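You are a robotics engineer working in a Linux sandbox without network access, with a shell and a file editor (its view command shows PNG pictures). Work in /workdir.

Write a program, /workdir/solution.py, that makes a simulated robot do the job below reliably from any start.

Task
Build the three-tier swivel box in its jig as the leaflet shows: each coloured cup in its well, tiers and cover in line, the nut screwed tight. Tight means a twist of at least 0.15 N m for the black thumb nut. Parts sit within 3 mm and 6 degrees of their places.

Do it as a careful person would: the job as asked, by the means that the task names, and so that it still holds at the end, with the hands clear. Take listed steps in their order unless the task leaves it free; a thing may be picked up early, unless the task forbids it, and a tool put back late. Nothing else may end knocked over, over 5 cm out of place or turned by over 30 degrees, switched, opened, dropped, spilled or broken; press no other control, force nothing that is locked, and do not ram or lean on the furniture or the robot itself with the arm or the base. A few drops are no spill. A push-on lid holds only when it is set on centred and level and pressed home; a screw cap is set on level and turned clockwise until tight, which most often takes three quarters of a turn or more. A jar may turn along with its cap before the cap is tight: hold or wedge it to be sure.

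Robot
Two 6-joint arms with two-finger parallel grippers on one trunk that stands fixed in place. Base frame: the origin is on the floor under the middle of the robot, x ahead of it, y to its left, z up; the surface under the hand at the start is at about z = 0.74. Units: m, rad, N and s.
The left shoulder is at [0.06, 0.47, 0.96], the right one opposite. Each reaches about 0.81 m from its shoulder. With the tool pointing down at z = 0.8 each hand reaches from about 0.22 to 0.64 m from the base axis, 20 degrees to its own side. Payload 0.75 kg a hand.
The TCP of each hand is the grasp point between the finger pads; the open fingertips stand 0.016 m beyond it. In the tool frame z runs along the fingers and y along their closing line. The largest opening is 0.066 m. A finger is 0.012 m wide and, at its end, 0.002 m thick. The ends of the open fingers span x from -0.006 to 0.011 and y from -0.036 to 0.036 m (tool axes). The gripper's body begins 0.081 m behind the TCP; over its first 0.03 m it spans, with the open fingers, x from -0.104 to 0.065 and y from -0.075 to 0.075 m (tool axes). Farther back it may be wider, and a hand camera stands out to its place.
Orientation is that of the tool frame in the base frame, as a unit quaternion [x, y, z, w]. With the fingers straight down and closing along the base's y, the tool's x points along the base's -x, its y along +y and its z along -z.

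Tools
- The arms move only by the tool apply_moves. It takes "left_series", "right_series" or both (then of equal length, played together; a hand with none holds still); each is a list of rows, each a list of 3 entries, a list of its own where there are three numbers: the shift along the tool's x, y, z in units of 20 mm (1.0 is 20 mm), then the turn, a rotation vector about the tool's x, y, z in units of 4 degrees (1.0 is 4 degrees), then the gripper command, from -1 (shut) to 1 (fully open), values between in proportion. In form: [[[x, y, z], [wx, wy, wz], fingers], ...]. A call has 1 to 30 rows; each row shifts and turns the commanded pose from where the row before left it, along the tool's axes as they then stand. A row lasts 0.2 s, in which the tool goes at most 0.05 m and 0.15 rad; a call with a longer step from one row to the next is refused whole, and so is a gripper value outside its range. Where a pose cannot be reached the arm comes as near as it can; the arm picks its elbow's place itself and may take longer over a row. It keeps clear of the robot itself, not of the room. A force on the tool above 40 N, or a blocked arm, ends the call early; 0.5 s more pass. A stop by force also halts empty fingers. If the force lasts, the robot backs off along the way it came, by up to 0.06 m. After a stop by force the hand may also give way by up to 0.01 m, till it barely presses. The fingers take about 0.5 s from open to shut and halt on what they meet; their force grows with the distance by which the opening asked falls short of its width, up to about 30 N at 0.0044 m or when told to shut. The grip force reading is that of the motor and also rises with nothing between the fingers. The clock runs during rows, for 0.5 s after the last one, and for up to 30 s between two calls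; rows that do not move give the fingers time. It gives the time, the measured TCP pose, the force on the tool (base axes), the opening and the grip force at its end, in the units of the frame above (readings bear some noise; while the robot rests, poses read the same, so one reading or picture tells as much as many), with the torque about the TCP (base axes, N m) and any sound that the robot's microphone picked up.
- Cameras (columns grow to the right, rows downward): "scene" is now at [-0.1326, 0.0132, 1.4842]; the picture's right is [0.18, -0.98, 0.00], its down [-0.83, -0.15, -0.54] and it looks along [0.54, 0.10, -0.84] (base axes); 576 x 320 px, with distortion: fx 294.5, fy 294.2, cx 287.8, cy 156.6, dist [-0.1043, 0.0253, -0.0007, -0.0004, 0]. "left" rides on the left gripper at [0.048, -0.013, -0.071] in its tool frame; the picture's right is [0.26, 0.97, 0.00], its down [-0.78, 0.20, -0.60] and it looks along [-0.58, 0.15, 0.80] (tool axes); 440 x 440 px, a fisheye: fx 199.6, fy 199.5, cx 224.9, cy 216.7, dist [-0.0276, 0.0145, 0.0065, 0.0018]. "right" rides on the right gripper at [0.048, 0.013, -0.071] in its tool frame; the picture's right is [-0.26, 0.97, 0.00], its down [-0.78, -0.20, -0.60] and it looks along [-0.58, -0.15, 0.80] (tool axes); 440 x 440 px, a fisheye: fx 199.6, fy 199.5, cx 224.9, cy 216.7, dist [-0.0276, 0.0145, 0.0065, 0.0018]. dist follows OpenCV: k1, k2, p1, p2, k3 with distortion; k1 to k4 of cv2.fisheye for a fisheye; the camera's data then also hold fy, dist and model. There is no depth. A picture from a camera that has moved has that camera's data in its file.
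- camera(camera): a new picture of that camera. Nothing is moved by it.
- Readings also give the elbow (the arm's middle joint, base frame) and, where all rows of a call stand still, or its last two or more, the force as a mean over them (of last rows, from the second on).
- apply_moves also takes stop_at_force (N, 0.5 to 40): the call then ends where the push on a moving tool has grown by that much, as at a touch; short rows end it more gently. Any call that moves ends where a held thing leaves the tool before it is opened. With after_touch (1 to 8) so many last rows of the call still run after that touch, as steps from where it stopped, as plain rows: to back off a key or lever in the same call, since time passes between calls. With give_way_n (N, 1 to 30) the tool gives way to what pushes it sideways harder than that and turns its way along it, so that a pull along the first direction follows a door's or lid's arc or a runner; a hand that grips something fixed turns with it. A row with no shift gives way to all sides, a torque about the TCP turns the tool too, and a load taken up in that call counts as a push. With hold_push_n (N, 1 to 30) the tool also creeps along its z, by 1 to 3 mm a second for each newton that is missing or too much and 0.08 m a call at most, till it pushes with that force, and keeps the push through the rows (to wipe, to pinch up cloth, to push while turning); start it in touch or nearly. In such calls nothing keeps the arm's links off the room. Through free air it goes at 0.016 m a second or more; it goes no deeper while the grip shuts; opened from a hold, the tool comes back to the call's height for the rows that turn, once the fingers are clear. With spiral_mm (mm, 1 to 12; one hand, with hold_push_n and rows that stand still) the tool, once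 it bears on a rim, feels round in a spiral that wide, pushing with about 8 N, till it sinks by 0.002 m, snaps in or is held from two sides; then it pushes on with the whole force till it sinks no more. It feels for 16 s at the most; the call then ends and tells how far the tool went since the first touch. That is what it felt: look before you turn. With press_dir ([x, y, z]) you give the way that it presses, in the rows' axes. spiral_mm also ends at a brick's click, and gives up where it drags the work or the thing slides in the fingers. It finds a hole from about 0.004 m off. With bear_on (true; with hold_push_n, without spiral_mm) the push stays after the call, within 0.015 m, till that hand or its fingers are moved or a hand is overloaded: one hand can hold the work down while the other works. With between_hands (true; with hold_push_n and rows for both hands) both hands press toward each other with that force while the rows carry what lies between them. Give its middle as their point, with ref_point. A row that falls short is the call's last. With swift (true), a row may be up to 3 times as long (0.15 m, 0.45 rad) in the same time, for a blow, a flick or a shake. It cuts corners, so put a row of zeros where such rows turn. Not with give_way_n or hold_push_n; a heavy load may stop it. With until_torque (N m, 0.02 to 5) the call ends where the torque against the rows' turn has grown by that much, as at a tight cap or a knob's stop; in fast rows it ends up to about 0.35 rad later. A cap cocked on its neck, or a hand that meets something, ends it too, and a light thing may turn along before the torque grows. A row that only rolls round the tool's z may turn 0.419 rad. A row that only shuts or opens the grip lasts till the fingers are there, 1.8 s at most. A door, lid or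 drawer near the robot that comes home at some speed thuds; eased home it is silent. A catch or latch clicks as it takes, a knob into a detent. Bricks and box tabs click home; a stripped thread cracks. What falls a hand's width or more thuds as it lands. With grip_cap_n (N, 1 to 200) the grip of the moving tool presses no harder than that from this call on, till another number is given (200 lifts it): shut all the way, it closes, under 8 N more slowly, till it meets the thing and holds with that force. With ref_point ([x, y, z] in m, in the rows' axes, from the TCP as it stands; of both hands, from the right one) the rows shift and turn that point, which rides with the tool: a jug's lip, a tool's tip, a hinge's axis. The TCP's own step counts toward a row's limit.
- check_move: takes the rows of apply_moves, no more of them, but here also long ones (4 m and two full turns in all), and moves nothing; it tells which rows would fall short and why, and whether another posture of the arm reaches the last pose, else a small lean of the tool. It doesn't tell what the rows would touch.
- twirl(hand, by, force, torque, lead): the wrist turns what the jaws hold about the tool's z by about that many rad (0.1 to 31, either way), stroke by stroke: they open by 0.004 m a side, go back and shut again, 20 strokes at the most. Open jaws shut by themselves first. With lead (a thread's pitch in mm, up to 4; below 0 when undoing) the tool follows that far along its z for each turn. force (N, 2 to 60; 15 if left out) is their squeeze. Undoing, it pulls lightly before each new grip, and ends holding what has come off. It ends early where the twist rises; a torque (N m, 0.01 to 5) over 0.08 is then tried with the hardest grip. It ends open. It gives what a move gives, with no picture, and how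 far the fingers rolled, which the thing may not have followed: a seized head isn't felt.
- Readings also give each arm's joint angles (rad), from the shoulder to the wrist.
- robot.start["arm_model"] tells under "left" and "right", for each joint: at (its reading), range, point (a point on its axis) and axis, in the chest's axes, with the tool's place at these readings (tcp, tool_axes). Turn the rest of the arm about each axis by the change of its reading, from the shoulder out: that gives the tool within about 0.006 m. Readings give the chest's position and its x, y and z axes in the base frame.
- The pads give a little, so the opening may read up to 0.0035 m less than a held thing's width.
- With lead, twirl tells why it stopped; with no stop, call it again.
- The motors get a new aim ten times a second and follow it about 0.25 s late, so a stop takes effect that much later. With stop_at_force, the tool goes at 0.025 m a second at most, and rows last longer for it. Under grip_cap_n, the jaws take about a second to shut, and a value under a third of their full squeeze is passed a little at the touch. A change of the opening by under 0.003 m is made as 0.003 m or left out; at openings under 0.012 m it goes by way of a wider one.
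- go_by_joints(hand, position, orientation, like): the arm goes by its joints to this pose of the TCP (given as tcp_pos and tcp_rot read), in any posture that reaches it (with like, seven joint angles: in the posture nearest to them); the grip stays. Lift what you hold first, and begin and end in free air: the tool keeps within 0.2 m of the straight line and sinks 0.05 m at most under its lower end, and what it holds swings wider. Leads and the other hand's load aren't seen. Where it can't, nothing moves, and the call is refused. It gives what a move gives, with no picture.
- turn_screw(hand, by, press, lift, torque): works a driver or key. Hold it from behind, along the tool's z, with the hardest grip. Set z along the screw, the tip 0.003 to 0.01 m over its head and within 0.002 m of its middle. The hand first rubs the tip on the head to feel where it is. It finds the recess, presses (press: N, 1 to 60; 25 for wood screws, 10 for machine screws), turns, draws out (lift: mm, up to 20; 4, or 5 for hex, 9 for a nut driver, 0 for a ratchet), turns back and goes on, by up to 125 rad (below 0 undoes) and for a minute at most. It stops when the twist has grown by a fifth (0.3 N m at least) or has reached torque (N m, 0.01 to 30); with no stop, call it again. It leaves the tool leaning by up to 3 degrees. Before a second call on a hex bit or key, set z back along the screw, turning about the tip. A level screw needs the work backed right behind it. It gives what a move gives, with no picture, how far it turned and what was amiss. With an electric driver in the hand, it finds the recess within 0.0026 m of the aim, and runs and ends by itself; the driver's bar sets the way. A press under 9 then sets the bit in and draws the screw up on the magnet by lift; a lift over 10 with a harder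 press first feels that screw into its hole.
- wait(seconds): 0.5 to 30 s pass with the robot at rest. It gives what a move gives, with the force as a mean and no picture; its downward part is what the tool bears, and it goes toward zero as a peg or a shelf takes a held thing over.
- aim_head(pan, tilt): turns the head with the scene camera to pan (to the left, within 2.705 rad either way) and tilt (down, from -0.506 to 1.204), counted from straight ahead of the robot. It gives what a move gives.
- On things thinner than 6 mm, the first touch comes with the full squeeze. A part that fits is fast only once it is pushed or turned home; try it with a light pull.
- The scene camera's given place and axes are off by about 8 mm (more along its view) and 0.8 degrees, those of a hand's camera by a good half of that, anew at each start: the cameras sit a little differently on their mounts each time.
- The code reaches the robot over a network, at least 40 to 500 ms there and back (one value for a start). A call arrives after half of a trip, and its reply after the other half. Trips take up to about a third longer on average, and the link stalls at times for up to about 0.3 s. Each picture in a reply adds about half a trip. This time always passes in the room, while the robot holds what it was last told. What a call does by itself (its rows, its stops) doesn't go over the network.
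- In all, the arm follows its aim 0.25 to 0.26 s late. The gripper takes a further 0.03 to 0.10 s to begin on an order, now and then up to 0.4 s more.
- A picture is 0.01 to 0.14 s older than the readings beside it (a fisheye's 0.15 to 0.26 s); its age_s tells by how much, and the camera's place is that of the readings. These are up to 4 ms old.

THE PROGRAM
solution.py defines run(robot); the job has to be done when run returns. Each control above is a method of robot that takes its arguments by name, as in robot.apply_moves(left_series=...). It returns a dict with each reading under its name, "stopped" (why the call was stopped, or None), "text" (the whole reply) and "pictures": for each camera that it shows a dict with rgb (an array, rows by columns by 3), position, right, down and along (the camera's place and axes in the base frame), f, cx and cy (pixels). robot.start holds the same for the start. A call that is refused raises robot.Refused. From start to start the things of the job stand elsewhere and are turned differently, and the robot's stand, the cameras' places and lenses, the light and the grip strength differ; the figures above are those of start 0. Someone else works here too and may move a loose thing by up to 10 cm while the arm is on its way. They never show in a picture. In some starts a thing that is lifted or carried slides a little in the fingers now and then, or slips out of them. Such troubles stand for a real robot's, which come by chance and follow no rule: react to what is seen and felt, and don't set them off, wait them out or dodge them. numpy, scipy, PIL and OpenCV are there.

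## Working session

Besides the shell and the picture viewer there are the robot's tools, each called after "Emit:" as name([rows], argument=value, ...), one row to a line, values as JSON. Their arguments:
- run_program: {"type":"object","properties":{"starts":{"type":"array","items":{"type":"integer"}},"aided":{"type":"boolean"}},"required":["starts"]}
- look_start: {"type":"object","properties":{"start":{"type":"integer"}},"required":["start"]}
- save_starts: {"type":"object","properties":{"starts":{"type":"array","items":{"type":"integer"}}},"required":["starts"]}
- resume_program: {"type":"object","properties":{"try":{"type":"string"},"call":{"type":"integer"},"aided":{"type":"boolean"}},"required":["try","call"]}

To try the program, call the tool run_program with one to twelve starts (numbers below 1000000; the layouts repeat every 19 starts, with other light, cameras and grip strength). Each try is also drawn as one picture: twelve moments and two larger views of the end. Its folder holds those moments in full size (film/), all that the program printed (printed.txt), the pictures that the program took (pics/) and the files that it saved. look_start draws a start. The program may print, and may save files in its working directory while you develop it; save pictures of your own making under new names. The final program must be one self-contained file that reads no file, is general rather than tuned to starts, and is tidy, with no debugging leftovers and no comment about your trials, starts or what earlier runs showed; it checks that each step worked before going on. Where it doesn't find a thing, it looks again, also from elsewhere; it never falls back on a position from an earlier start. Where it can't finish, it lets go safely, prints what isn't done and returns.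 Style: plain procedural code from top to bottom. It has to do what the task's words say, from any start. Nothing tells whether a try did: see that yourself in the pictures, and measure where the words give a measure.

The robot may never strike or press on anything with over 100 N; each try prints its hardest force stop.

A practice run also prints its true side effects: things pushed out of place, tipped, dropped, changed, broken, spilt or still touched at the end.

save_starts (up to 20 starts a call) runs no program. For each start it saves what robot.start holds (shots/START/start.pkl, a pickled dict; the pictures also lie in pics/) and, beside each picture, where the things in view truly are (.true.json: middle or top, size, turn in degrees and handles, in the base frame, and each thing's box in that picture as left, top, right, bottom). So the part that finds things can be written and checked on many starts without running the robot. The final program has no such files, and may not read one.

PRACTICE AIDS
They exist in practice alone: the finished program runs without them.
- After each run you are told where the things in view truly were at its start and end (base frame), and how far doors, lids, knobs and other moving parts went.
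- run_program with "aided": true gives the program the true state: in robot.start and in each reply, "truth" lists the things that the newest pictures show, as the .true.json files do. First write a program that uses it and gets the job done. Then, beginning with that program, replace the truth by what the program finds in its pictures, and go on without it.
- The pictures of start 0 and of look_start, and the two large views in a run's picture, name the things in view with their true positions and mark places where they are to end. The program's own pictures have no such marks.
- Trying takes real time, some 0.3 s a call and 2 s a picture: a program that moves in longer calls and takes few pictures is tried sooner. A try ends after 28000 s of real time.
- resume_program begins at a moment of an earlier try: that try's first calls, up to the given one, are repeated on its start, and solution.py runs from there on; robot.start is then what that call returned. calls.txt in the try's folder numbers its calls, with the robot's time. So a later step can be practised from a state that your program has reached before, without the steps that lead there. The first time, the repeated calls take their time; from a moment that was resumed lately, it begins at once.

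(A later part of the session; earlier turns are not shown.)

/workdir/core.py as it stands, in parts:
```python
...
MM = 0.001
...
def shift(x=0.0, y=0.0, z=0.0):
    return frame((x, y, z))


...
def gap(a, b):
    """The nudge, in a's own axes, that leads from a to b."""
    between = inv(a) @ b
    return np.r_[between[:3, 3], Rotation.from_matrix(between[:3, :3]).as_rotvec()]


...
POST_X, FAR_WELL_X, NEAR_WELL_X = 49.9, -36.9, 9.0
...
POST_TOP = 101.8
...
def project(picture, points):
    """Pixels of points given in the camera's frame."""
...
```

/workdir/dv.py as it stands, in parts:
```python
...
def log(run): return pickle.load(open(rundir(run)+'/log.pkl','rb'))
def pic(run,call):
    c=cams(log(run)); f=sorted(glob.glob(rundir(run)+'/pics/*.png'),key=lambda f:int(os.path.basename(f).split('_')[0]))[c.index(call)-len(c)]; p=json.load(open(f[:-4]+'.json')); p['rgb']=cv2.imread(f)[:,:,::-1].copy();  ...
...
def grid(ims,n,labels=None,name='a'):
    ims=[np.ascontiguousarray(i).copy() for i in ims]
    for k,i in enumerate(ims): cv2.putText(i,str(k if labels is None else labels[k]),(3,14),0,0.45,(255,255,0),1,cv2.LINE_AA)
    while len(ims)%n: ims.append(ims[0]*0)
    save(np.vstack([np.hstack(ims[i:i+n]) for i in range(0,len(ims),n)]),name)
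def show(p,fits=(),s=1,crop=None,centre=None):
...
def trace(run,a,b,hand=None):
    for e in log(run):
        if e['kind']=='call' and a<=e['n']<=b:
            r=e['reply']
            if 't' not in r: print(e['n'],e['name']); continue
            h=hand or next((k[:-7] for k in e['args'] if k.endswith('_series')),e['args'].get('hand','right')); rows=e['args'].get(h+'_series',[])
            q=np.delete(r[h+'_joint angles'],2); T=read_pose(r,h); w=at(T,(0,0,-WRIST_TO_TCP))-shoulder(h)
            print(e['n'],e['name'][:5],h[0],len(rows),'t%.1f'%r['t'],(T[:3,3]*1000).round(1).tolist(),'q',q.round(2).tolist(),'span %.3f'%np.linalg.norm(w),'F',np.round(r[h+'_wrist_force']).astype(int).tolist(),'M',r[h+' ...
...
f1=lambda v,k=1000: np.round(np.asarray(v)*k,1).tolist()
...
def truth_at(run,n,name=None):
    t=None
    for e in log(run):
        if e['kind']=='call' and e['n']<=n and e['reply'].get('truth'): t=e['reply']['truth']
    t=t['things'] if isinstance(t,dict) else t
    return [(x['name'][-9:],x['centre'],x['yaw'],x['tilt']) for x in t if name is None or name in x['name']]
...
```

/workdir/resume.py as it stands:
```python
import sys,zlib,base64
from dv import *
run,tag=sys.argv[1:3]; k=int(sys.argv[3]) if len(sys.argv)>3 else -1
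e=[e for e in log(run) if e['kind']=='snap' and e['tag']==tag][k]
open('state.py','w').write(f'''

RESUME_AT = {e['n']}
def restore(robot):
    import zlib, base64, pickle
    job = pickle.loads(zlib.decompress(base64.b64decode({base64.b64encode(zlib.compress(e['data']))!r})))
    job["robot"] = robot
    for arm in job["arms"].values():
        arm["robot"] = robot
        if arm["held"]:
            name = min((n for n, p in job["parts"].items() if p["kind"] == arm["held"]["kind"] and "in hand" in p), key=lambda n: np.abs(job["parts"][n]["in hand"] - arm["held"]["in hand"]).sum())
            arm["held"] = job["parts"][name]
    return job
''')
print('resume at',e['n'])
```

Emit:
resume_program(try="013_start197", call=325, aided=true)

```text
start 197: the program ran to its end; ended at 645 s after 53 calls; force stops 0; side effects: sb lid is still touched; sb knob is still touched; picture: runs/015_start197/film.png
truly, at the start (base frame, m): pale tier middle [0.532, 0.227, 0.751], turned -171.0 degrees; dark tier middle [0.437, -0.237, 0.751], turned 84.0 degrees; swivel cover middle [0.252, -0.276, 0.746], turned -153.0 degrees; little lacquered cup middle [0.28, 0.345, 0.748], turned 71.0 degrees; little lacquered cup middle [0.257, 0.15, 0.748], turned -167.0 degrees; little lacquered cup middle [0.48, -0.042, 0.748], turned -101.0 degrees; little lacquered cup middle [0.413, -0.138, 0.748], turned 95.0 degrees; little lacquered cup middle [0.31, -0.104, 0.748], turned 101.0 degrees; little lacquered cup middle [0.285, 0.059, 0.748], turned 53.0 degrees; brass collar middle [0.264, -0.054, 0.744], turned 168.0 degrees; black thumb nut middle [0.28, -0.161, 0.752], turned 118.0 degrees; bottom tier middle [0.4, -0.02, 0.793], turned -90.0 degrees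; grooved post middle [0.45, -0.512, 0.797], turned -90.0 degrees; leaflet middle [0.632, -0.082, 0.873], turned -92.0 degrees; grooved post middle [0.45, -0.578, 0.797], turned 0.0 degrees; grooved post middle [0.45, -0.642, 0.797], turned -90.0 degrees
truly, at the end (base frame, m): pale tier middle [0.402, -0.02, 0.781], turned -88.0 degrees; dark tier middle [0.403, -0.02, 0.804], turned -86.0 degrees; swivel cover middle [0.404, -0.019, 0.821], turned -86.0 degrees; brass collar middle [0.409, -0.07, 0.831], turned 140.0 degrees; black thumb nut middle [0.41, -0.069, 0.852], turned -24.0 degrees; bottom tier middle [0.404, -0.019, 0.795], turned -90.0 degrees; leaflet middle [0.632, -0.082, 0.873], turned -92.0 degrees; grooved post middle [0.45, -0.512, 0.797], turned -90.0 degrees
!! 328 the twist at the wrist rose to the torque asked for []
[]
twirl q6 3.06 M 0.01 (0.85, 5) 0.1
!! 330 the arm has no room for the strokes []
[]
twirl q6 3.06 M 0.03 (0.851, 3) 15.7
!! 332 the twist at the wrist rose to the torque asked for []
[]
twirl q6 2.29 M 0.05 (0.85, -19) 0.1
 q6 2.33 M 0.05 (0.85, -19) 33.0
 q6 2.37 M 0.14 (0.85, -19) 33.2
 q6 2.41 M 0.1 (0.85, -19) 33.3
 q6 2.44 M 0.31 (0.85, -19) 32.5
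 q6 2.47 M 0.43 (0.85, -19) 32.9
 q6 2.50 M 0.55 (0.85, -19) 32.7
 q6 2.53 M 0.76 (0.85, -19) 32.8
 q6 2.56 M 0.93 (0.85, -19) 33.2
 q6 2.59 M 1.01 (0.85, -19) 33.0
 q6 2.62 M 1.15 (0.85, -19) 32.7
 q6 2.66 M 1.18 (0.85, -19) 32.3
 q6 2.69 M 1.25 (0.85, -19) 33.2
 q6 2.81 M 1.11 (0.851, -19) 33.3
 q6 2.92 M 0.98 (0.85, -19) 32.9
 q6 3.06 M -0.06 (0.852, -19) 31.8
 q6 3.06 M 0.0 (0.852, -20) 31.8
 q6 3.06 M 0.04 (0.852, -20) 31.1
 q6 3.06 M 0.13 (0.852, -20) 30.9
 q6 3.05 M 0.06 (0.852, -21) 30.3
 q6 3.05 M 0.27 (0.852, -23) 28.7
 q6 3.05 M 0.21 (0.852, -23) 28.5
 q6 3.05 M 0.3 (0.852, -24) 28.2
calls 378 t 644.5 cpu 1
```

```bash
cd /workdir; python -c "
from dv import *
r='015_start197'
trace(r,326,336)
for n in (329,331,333): print(truth_at(r,n))
"; ls runs/015_start197/film runs/015_start197/pics | head -30; python - <<'EOF'
import cv2
im=cv2.imread('/workdir/runs/015_start197/film.png'); print(im.shape)
EOF
```

```text
326 apply r 5 t458.0 [401.5, -64.9, 858.2] q [0.87, 0.71, 1.17, 0.0, 1.25, -0.13] span 0.536 F [0, 0, 10] M [-0.42, 0.26, 0.01] w 0.0254 
327 apply r 1 t458.8 [401.5, -64.9, 858.2] q [0.87, 0.71, 1.17, 0.0, 1.25, -0.13] span 0.536 F [-1, 1, 10] M [-0.39, 0.29, -0.01] w 0.0254 
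328 twirl r 0 t503.3 [402.2, -73.0, 852.3] q [0.85, 0.71, 1.19, 0.03, 1.25, 3.06] span 0.533 F [-7, -8, -1] M [0.17, -0.27, 0.01] w 0.0601 STOP
329 camera
330 twirl r 0 t537.4 [399.1, -70.7, 850.3] q [0.85, 0.71, 1.19, 0.04, 1.24, 3.06] span 0.532 F [4, 7, 1] M [-0.33, 0.08, 0.03] w 0.0258 STOP
331 camera
332 twirl r 0 t617.3 [400.4, -68.7, 836.9] q [0.85, 0.75, 1.18, 0.05, 1.24, 2.3] span 0.535 F [0, 1, 4] M [-0.16, 0.22, 0.05] w 0.0655 STOP
333 camera
334 apply r 1 t618.9 [400.3, -68.8, 836.8] q [0.85, 0.75, 1.18, 0.05, 1.24, 2.3] span 0.535 F [-7, -8, 3] M [0.21, -0.14, 0.02] w 0.0493 
335 apply r 3 t620.0 [400.4, -68.8, 836.8] q [0.85, 0.75, 1.18, 0.05, 1.24, 2.34] span 0.535 F [-9, -10, 3] M [0.24, -0.17, 0.05] w 0.0493 
336 camera
[('pale tier', [0.4, -0.021, 0.778], -89.0, 0), ('dark tier', [0.398, -0.021, 0.801], -87.0, 0), ('vel cover', [0.399, -0.02, 0.819], -89.0, 0), ('ss collar', [0.4, -0.07, 0.829], 135.0, 0), ('thumb nut', [0.4, -0.07, 0.85], 5.0, 0), ('ttom tier', [0.4, -0.02, 0.793], -90.0, 0), ('leaflet', [0.632, -0.082, 0.873], -92.0, 0), ('oved post', [0.45, -0.512, 0.797], -90.0, 0)]
[('pale tier', [0.401, -0.021, 0.779], -89.0, 1), ('dark tier', [0.399, -0.021, 0.802], -88.0, 1), ('vel cover', [0.401, -0.021, 0.819], -90.0, 1), ('ss collar', [0.402, -0.071, 0.829], 132.0, 1), ('thumb nut', [0.402, -0.071, 0.851], 3.0, 1), ('ttom tier', [0.401, -0.021, 0.793], -90.0, 1), ('leaflet', [0.632, -0.082, 0.873], -92.0, 0), ('oved post', [0.45, -0.512, 0.797], -90.0, 0)]
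[('pale tier', [0.399, -0.02, 0.778], -89.0, 0), ('dark tier', [0.398, -0.02, 0.801], -88.0, 0), ('vel cover', [0.394, -0.02, 0.819], -83.0, 0), ('ss collar', [0.4, -0.07, 0.829], 142.0, 0), ('thumb nut', [0.4, -0.07, 0.85], -19.0, 0), ('ttom tier', [0.4, -0.02, 0.793], -90.0, 0), ('leaflet', [0.632, -0.082, 0.873], -92.0, 0), ('oved post', [0.45, -0.512, 0.797], -90.0, 0)]
runs/015_start197/film:
00_455s.png
01_455s.png
02_503s.png
03_503s.png
04_503s.png
05_537s.png
06_537s.png
07_617s.png
08_617s.png
09_617s.png
10_645s.png
11_645s.png

runs/015_start197/pics:
370_right.json
370_right.png
373_right.json
373_right.png
376_right.json
376_right.png
379_right.json
379_right.png
381_right.json
381_right.png
383_right.json
383_right.png
385_right.json
385_right.png
387_right.json
(1000, 1280, 3)
```

View /workdir/runs/015_start197/film.png

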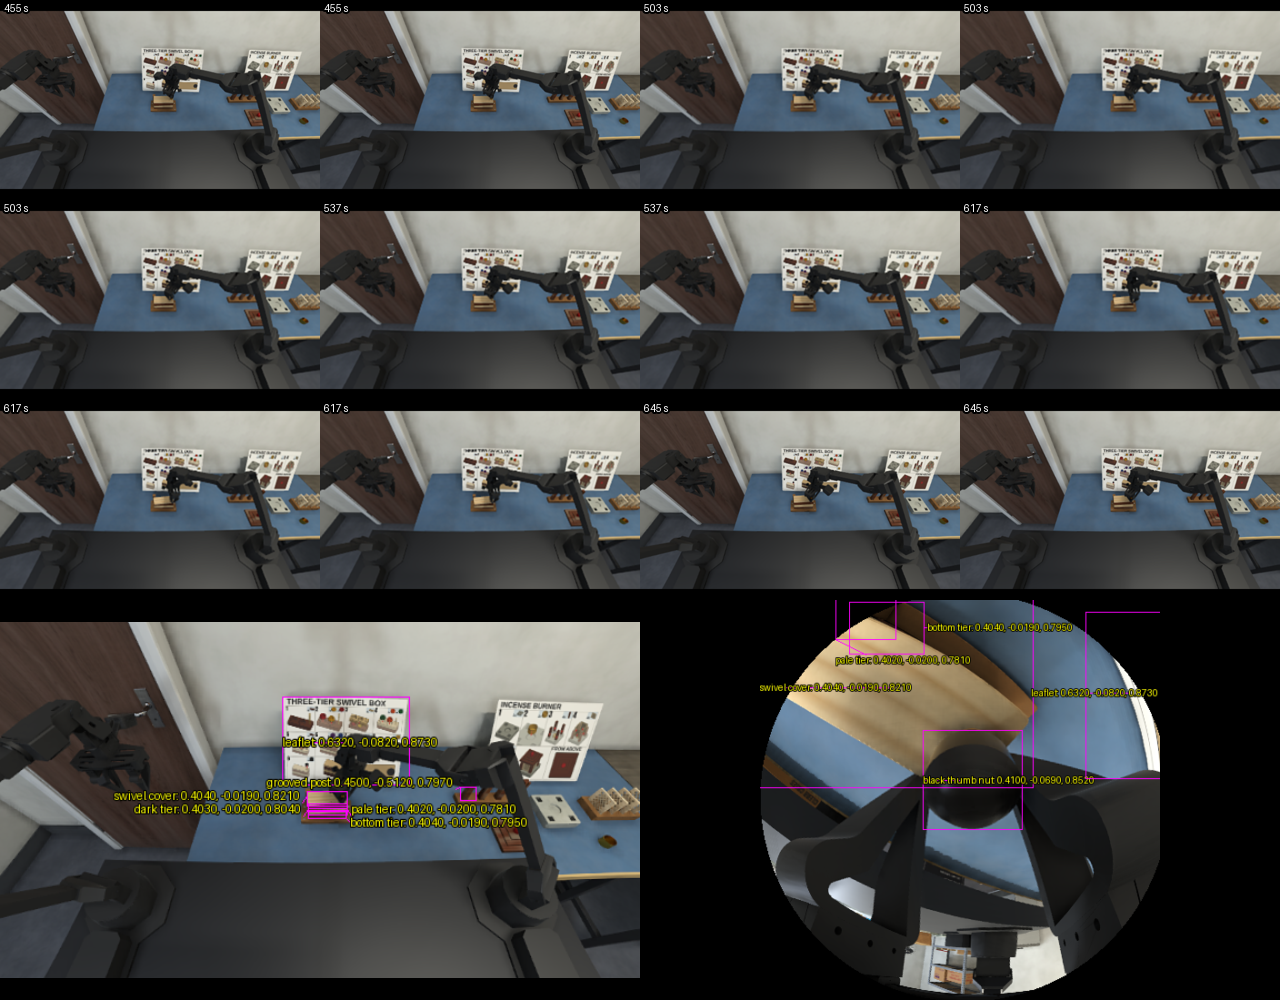

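```bash
cd /workdir; python -c "
from dv import *
run='013_start194'; L=log(run)
ims=[];lab=[]
for c in (289,291,298,300,309,311):
    p=pic(run,c); E=[e for e in L if e['kind']=='fit' and e['call']==c]
    j=[e for e in E if e['what']=='jig'][0]; f=j['fit']; tip=shift(POST_X*MM,0,POST_TOP*MM)
    print(c,round(f['score'],2),len(f['points']),f1(gap(j['guess']@tip,f['pose']@tip)[:3]),truth_at(run,c,'bottom'),truth_at(run,c,'collar'))
    ims.append(show(p,[f,E[0]['fit']],2,520,project(p,(f['pose']@tip)[:3,3])+[0,-40])); lab.append(c)
grid(ims,3,lab)
"
```

```text
289 0.86 51 [-0.5, 0.1, -0.1] [('ttom tier', [0.551, 0.031, 0.793], -90.0, 0)] [('ss collar', [0.552, -0.015, 0.863], 139.0, 2)]
291 0.85 53 [-0.1, 0.2, -0.1] [('ttom tier', [0.551, 0.031, 0.793], -90.0, 0)] [('ss collar', [0.551, -0.017, 0.852], 139.0, 2)]
298 0.88 50 [-0.2, 0.0, 0.0] [('ttom tier', [0.551, 0.031, 0.793], -90.0, 0)] [('ss collar', [0.55, -0.016, 0.864], 139.0, 2)]
300 0.89 50 [-0.2, 0.2, -0.2] [('ttom tier', [0.551, 0.031, 0.793], -90.0, 0)] [('ss collar', [0.552, -0.017, 0.854], 139.0, 2)]
309 0.87 50 [0.4, -0.4, 0.1] [('ttom tier', [0.55, 0.031, 0.793], -90.0, 0)] [('ss collar', [0.551, -0.016, 0.864], 139.0, 2)]
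311 0.86 53 [0.3, -0.2, -0.4] [('ttom tier', [0.55, 0.031, 0.793], -90.0, 0)] [('ss collar', [0.551, -0.015, 0.849], 140.0, 1)]
```

View /workdir/v/a.png

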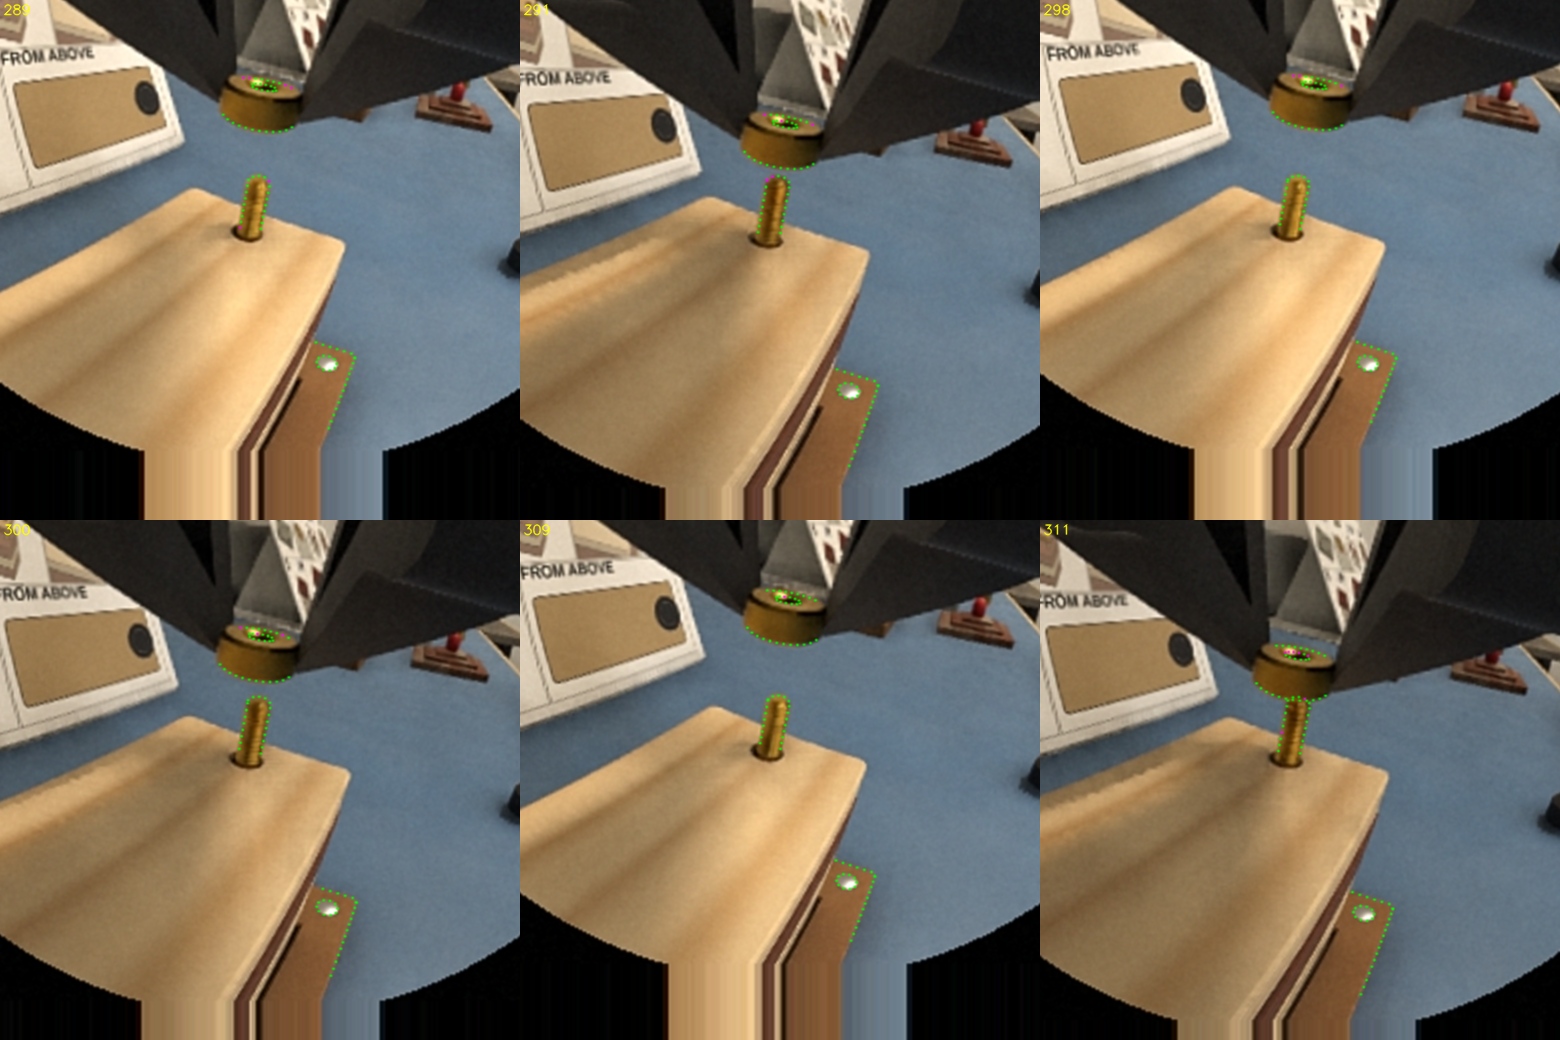

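```bash
cd /workdir && ls && wc -l src/*.py harness.py dv.py resume.py && cat src/p1_frames.py src/p2_shapes.py
```

```text
ba.pkl
ba.py
ba_f.py
base.py
cams.py
core.py
dev.py
dv.py
e1.py
e1a.py
e2.py
e3.py
e4.py
err.pkl
errfit.py
errfit2.py
exp.py
fitsag.py
geo.py
harness.py
ikfit.py
ikfit2.py
ikfit3.py
kin.py
lagfit.py
lm.py
mk.sh
montage.py
mounts.pkl
pics
resume.py
runs
shots
solution.py
src
start0
state.py
t1.py
t2.py
t3.py
t4.py
t5.py
track.py
v
x1.py
  162 src/p1_frames.py
  105 src/p2_shapes.py
  180 src/p3_track.py
  132 src/p4_move.py
   71 src/p5_calib.py
  147 src/p6_find.py
  184 src/p7_plan.py
  161 src/p8_look.py
  214 src/p9_task.py
   78 harness.py
  109 dv.py
   19 resume.py
 1562 total
"""Build the three-tier swivel box in its jig.

Poses are 4x4 matrices in metres; the sizes of things are written in millimetres. The jig, where
it is first seen, fixes the world frame, and each arm is calibrated against it with its own camera.
"""
import cv2
import numpy as np
from scipy.ndimage import gaussian_filter1d
from scipy.spatial import ConvexHull
from scipy.spatial.distance import cdist
from scipy.spatial.transform import Rotation

MM = 0.001
DEG = np.pi / 180
TABLE = 0.74
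SIDE = {"right": 1, "left": -1}


# ---------------------------------------------------------------- frames

def frame(position=(0, 0, 0), rotation=np.eye(3)):
    pose = np.eye(4)
    pose[:3, :3] = rotation
    pose[:3, 3] = position
    return pose


def shift(x=0.0, y=0.0, z=0.0):
    return frame((x, y, z))


def turn(axis, angle):
    """Rotation about the x (0), y (1) or z (2) axis."""
    i, j = (axis + 1) % 3, (axis + 2) % 3
    pose = np.eye(4)
    pose[i, i] = pose[j, j] = np.cos(angle)
    pose[j, i] = np.sin(angle)
    pose[i, j] = -pose[j, i]
    return pose


def inv(pose):
    return frame(-pose[:3, :3].T @ pose[:3, 3], pose[:3, :3].T)


def at(pose, points):
    return np.asarray(points, float) @ pose[:3, :3].T + pose[:3, 3]


def nudge(step):
    """The pose made of a shift and a rotation vector."""
    return frame(step[:3], cv2.Rodrigues(np.array(step[3:], float))[0])


def gap(a, b):
    """The nudge, in a's own axes, that leads from a to b."""
    between = inv(a) @ b
    return np.r_[between[:3, 3], Rotation.from_matrix(between[:3, :3]).as_rotvec()]


def adjoint(pose):
    """Carries a small nudge from the pose's own axes into its parent's."""
    rotation = pose[:3, :3]
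    arm = np.cross(pose[:3, 3], rotation.T).T
    return np.block([[rotation, arm], [np.zeros((3, 3)), rotation]])


def spread(millimetres, degrees, about=np.eye(4)):
    """Covariance of a pose that is unsure by so much along and round the axes of `about`."""
    sigma = np.r_[np.broadcast_to(millimetres, 3) * MM, np.broadcast_to(degrees, 3) * DEG]
    root = adjoint(about) * sigma
    return root @ root.T


def wrap(angle):
    return (angle + np.pi) % (2 * np.pi) - np.pi


def yaw_of(pose):
    return np.arctan2(-pose[0, 1], pose[1, 1])


def lean_of(pose):
    return np.arccos(np.clip(pose[2, 2], -1, 1))


def upright(x, y, z, yaw):
    return shift(x, y, z) @ turn(2, yaw)


def apart(a, b):
    return np.hypot(*(a[:2, 3] - b[:2, 3]))


def pointing(heading, tilt):
    """Fingers down, then swung by `tilt` towards `heading`, the way the hand camera faces."""
    return turn(2, heading) @ turn(1, np.pi - tilt)


# ---------------------------------------------------------------- kinematics

UPPER_ARM = np.hypot(0.06, 0.3)
UPPER_BEND = np.arctan2(0.06, 0.3)
FOREARM = 0.3
WRIST_TO_TCP = 0.1997
JOINT_LOW = np.array([-2.9, -1.6, 0.42, -1.9, 0.25, -2.93])
JOINT_HIGH = np.array([2.9, 1.2, 2.75, 1.9, 2.1, 2.93])


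def shoulder(hand):
    return np.array([0.06, -0.47 * SIDE[hand], 0.96])


def forward(hand, q):
    """Tool pose at the joint angles q, and the joints' screw axes as columns."""
    side = SIDE[hand]
    chain = [(2, side, 0, (0, 0, 0)), (1, 1, 0, (0.06, 0, 0.3)), (1, 1, -np.pi / 2, (FOREARM, 0, 0)),
             (0, side, 0, (0, 0, 0)), (1, 1, 0, (0, 0, 0)), (0, side, 0, (WRIST_TO_TCP, 0, 0))]
    pose, points, axes = frame(shoulder(hand)), [], []
    for angle, (axis, sign, zero, link) in zip(q, chain):
        points.append(pose[:3, 3])
        axes.append(sign * pose[:3, axis])
        pose = pose @ turn(axis, sign * angle + zero) @ frame(link)
    return pose @ turn(1, np.pi / 2), np.c_[np.cross(points, axes), axes].T


def inverse(hand, pose):
    """Joint angles for a tool pose; beyond its reach the arm is stretched towards it."""
    side = SIDE[hand]
    x, y, z = pose[:3, 3] - WRIST_TO_TCP * pose[:3, 2] - shoulder(hand)
    bearing, radius = np.arctan2(y, x), np.hypot(x, y)
    span = np.hypot(radius, z)
    cosine = (UPPER_ARM ** 2 + span ** 2 - FOREARM ** 2) / (2 * UPPER_ARM * span)
    upper = np.arctan2(z, radius) + np.arccos(min(cosine, 1))
    fore = np.arctan2(z - UPPER_ARM * np.sin(upper), radius - UPPER_ARM * np.cos(upper))
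    lift = np.pi / 2 - upper - UPPER_BEND
    wrist = turn(1, fore) @ turn(2, -bearing) @ pose @ turn(1, -np.pi / 2)
    return np.array([side * bearing, lift, np.pi / 2 - fore - lift,
                     side * np.arctan2(wrist[1, 0], -wrist[2, 0]), np.arccos(np.clip(wrist[0, 0], -1, 1)),
                     side * np.arctan2(wrist[0, 1], wrist[0, 2])])


def tool_at(arm, q):
    """Where the tool truly is when the joints read q."""
    return frame(arm["errors"][6:9]) @ forward(arm["hand"], q + arm["errors"][:6])[0]


def joints_for(arm, pose):
    """What the joints read when the tool truly is at this pose."""
    return inverse(arm["hand"], frame(-arm["errors"][6:9]) @ pose) - arm["errors"][:6]


def tool(arm):
    return tool_at(arm, arm["q"])


def joint_room(arm, pose):
    """How far the tightest joint is from its useful limit at this pose; below zero it is out of reach."""
    q = joints_for(arm, pose)
    return min((q - JOINT_LOW).min(), (JOINT_HIGH - q).min(), q[2] + arm["errors"][2] - JOINT_LOW[2])


# ---------------------------------------------------------------- shapes
# A shape has sharp edges (rows of point and direction), rounded bodies that show an outline,
# and convex solids that hide what lies behind them. Its origin is under its middle.

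TIER_LENGTH, TIER_WIDTH, TIER_HEIGHT, COVER_HEIGHT = 124.0, 50.0, 23.0, 12.0
POST_X, FAR_WELL_X, NEAR_WELL_X = 49.9, -36.9, 9.0
BOARD = (-85, 85, -42.1, 45, 1.5, 13.1)
BOTTOM_TIER = (-62, 62, -25, 25, 13.1, 26.7)
STOP = (-69.5, -52.4, 26.6, 42.3, 13.1, 80.9)
POST_TOP = 101.8
CUP_PROFILE = [(11.2, 0), (14.6, 3), (15.7, 6), (16.3, 10), (15.8, 13.5), (14.4, 17.2)]
COLLAR_PROFILE = [(8.3, 0), (8.55, 0.3), (8.55, 7.1), (8.3, 7.4)]
NUT_PROFILE = [(12.5, 0), (13.3, 1), (13.3, 14.7), (12.5, 17.4), (10.2, 19.8), (6.7, 21.6), (2.3, 22.6)]


def line(start, end, step=3.0, trim=2.0):
    start, end = np.array(start, float), np.array(end, float)
    length = np.linalg.norm(end - start)
    way = (end - start) / length
    along = np.linspace(trim, length - trim, max(2, int((length - 2 * trim) / step) + 1))
    return np.c_[(start + along[:, None] * way) * MM, np.tile(way, (len(along), 1))]


def ring(x, y, z, radius, count=None):
    angle = np.linspace(0, 2 * np.pi, count or max(14, int(radius * 3)), endpoint=False)
    cos, sin = np.cos(angle), np.sin(angle)
    return np.c_[(x + radius * cos) * MM, (y + radius * sin) * MM, 0 * cos + z * MM, -sin, cos, 0 * cos]


def rim(box, z, trim=2.0):
    ends = [(box[0], box[2], z), (box[1], box[2], z), (box[1], box[3], z), (box[0], box[3], z)]
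    return [line(ends[i - 1], ends[i], trim=trim) for i in range(4)]


def uprights(box):
    return [line((x, y, box[4]), (x, y, box[5])) for x in box[:2] for y in box[2:4]]


def corners(box):
    return np.array([(x, y, z) for x in box[:2] for y in box[2:4] for z in box[4:]]) * MM


def lathe(profile, x=0.0, count=48):
    return np.vstack([ring(x, 0, z, radius, count)[:, :3] for radius, z in profile])


def solid(points, grow=-0.3):
    """The planes that bound the convex hull of the points."""
    planes = np.unique(np.round(ConvexHull(points).equations, 6), axis=0)
    return planes - [0, 0, 0, grow * MM]


def jig_shape():
    post = [(2.7, BOTTOM_TIER[5] + 3), (2.7, POST_TOP - 0.8), (1.9, POST_TOP)]
    edges = rim(BOARD, BOARD[4]) + rim(BOARD, BOARD[5]) + uprights(BOARD)
    edges += rim(STOP, STOP[5]) + uprights(STOP) + rim(BOTTOM_TIER, BOTTOM_TIER[5], 4)
    edges += [ring(x, 0, BOTTOM_TIER[5], 17.55) for x in (FAR_WELL_X, NEAR_WELL_X)]
    edges += [ring(x, y, 14.2, 3.9, 10) for x in (-74.9, 74.9) for y in (17.8, -32.2)]
    solids = [solid(corners(box)) for box in (BOARD, BOTTOM_TIER, STOP)] + [solid(lathe(post, POST_X, 8))]
    return {"edges": np.vstack(edges), "rounds": [lathe(post, POST_X, 24)], "solids": solids}


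def slab_shape(height, wells):
    box = (-TIER_LENGTH / 2, TIER_LENGTH / 2, -TIER_WIDTH / 2, TIER_WIDTH / 2, 0, height)
    prism = np.vstack([ring(x * (box[1] - 3.2), y * (box[3] - 3.2), z, 3.2, 12)[:, :3]
                       for x in (-1, 1) for y in (-1, 1) for z in (0.9, height)])
    edges = rim(box, height, 4) + [ring(POST_X, 0, height, 3.2)] + [ring(x, 0, height, 17.55) for x in wells]
    return {"edges": np.vstack(edges), "rounds": [prism], "solids": [solid(prism)], "body": corners(box),
            "height": height * MM, "width": TIER_WIDTH * MM, "round": False}


def turned_shape(profile, edge):
    """A part that is turned on a lathe, with one sharp circular edge (radius and height) within its outline."""
    return {"edges": ring(0, 0, edge[1], edge[0]), "rounds": [lathe(profile)], "solids": [solid(lathe(profile, count=24))],
            "body": lathe(profile, count=12), "height": profile[-1][1] * MM,
            "width": 2 * max(radius for radius, _ in profile) * MM, "round": True}


def finger_shape(opening):
    """The edges of both fingers that the hand camera sees, in the tool frame."""
    edges = []
    for side in (-1, 1):
        near, far, back, outer, heel = [(x, side * (opening / MM / 2 + y), z) for x, y, z in (
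            (7.2, 0, 16), (-1.6, 0, 16), (-23.8, 6.15, -45), (7.9, 2.33, 16), (17.4, 23.3, -32))]
        edges += [line(near, far, 0.5, 1.5), line(far, back, 1.5, 3), line(outer, heel, 1.5, 3)]
    return {"edges": np.vstack(edges), "rounds": [], "solids": []}


JIG = jig_shape()
SHAPES = {"tier": slab_shape(TIER_HEIGHT, (FAR_WELL_X, NEAR_WELL_X)), "cover": slab_shape(COVER_HEIGHT, ()),
          "cup": turned_shape(CUP_PROFILE, (10.8, 17.2)), "collar": turned_shape(COLLAR_PROFILE, (3.15, 7.4)),
          "nut": turned_shape(NUT_PROFILE, (13.3, 14.7))}
for _shape in SHAPES.values():
    _shape["hull"] = solid(_shape["body"], 1.0)

# One finger, its y counted outward from its pad, and the body of the gripper.
FINGER = [np.array(piece) * MM for piece in (
    [(x, y, z) for x, z, ys in ((7.9, 16, (0, 2.4)), (-2, 16, (0, 2.4)), (17.4, -32, (5, 24)), (-26, -50, (7, 26)))
     for y in ys],
    [(x, y, z) for y in (5, 29) for x, z in ((17, -32), (23, -38), (24, -45), (20, -53), (14, -56), (-27, -54),
                                             (-27, -45))])] + [corners((-26, 16, 7, 36, -80, -52))]
FINGER_SOLIDS = {side: [solid(piece * [1, side, 1], 1.2) for piece in FINGER] for side in (-1, 1)}
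PALM_SOLID = solid(corners((-110, 10, -90, 90, -110, -66)), 0)
```

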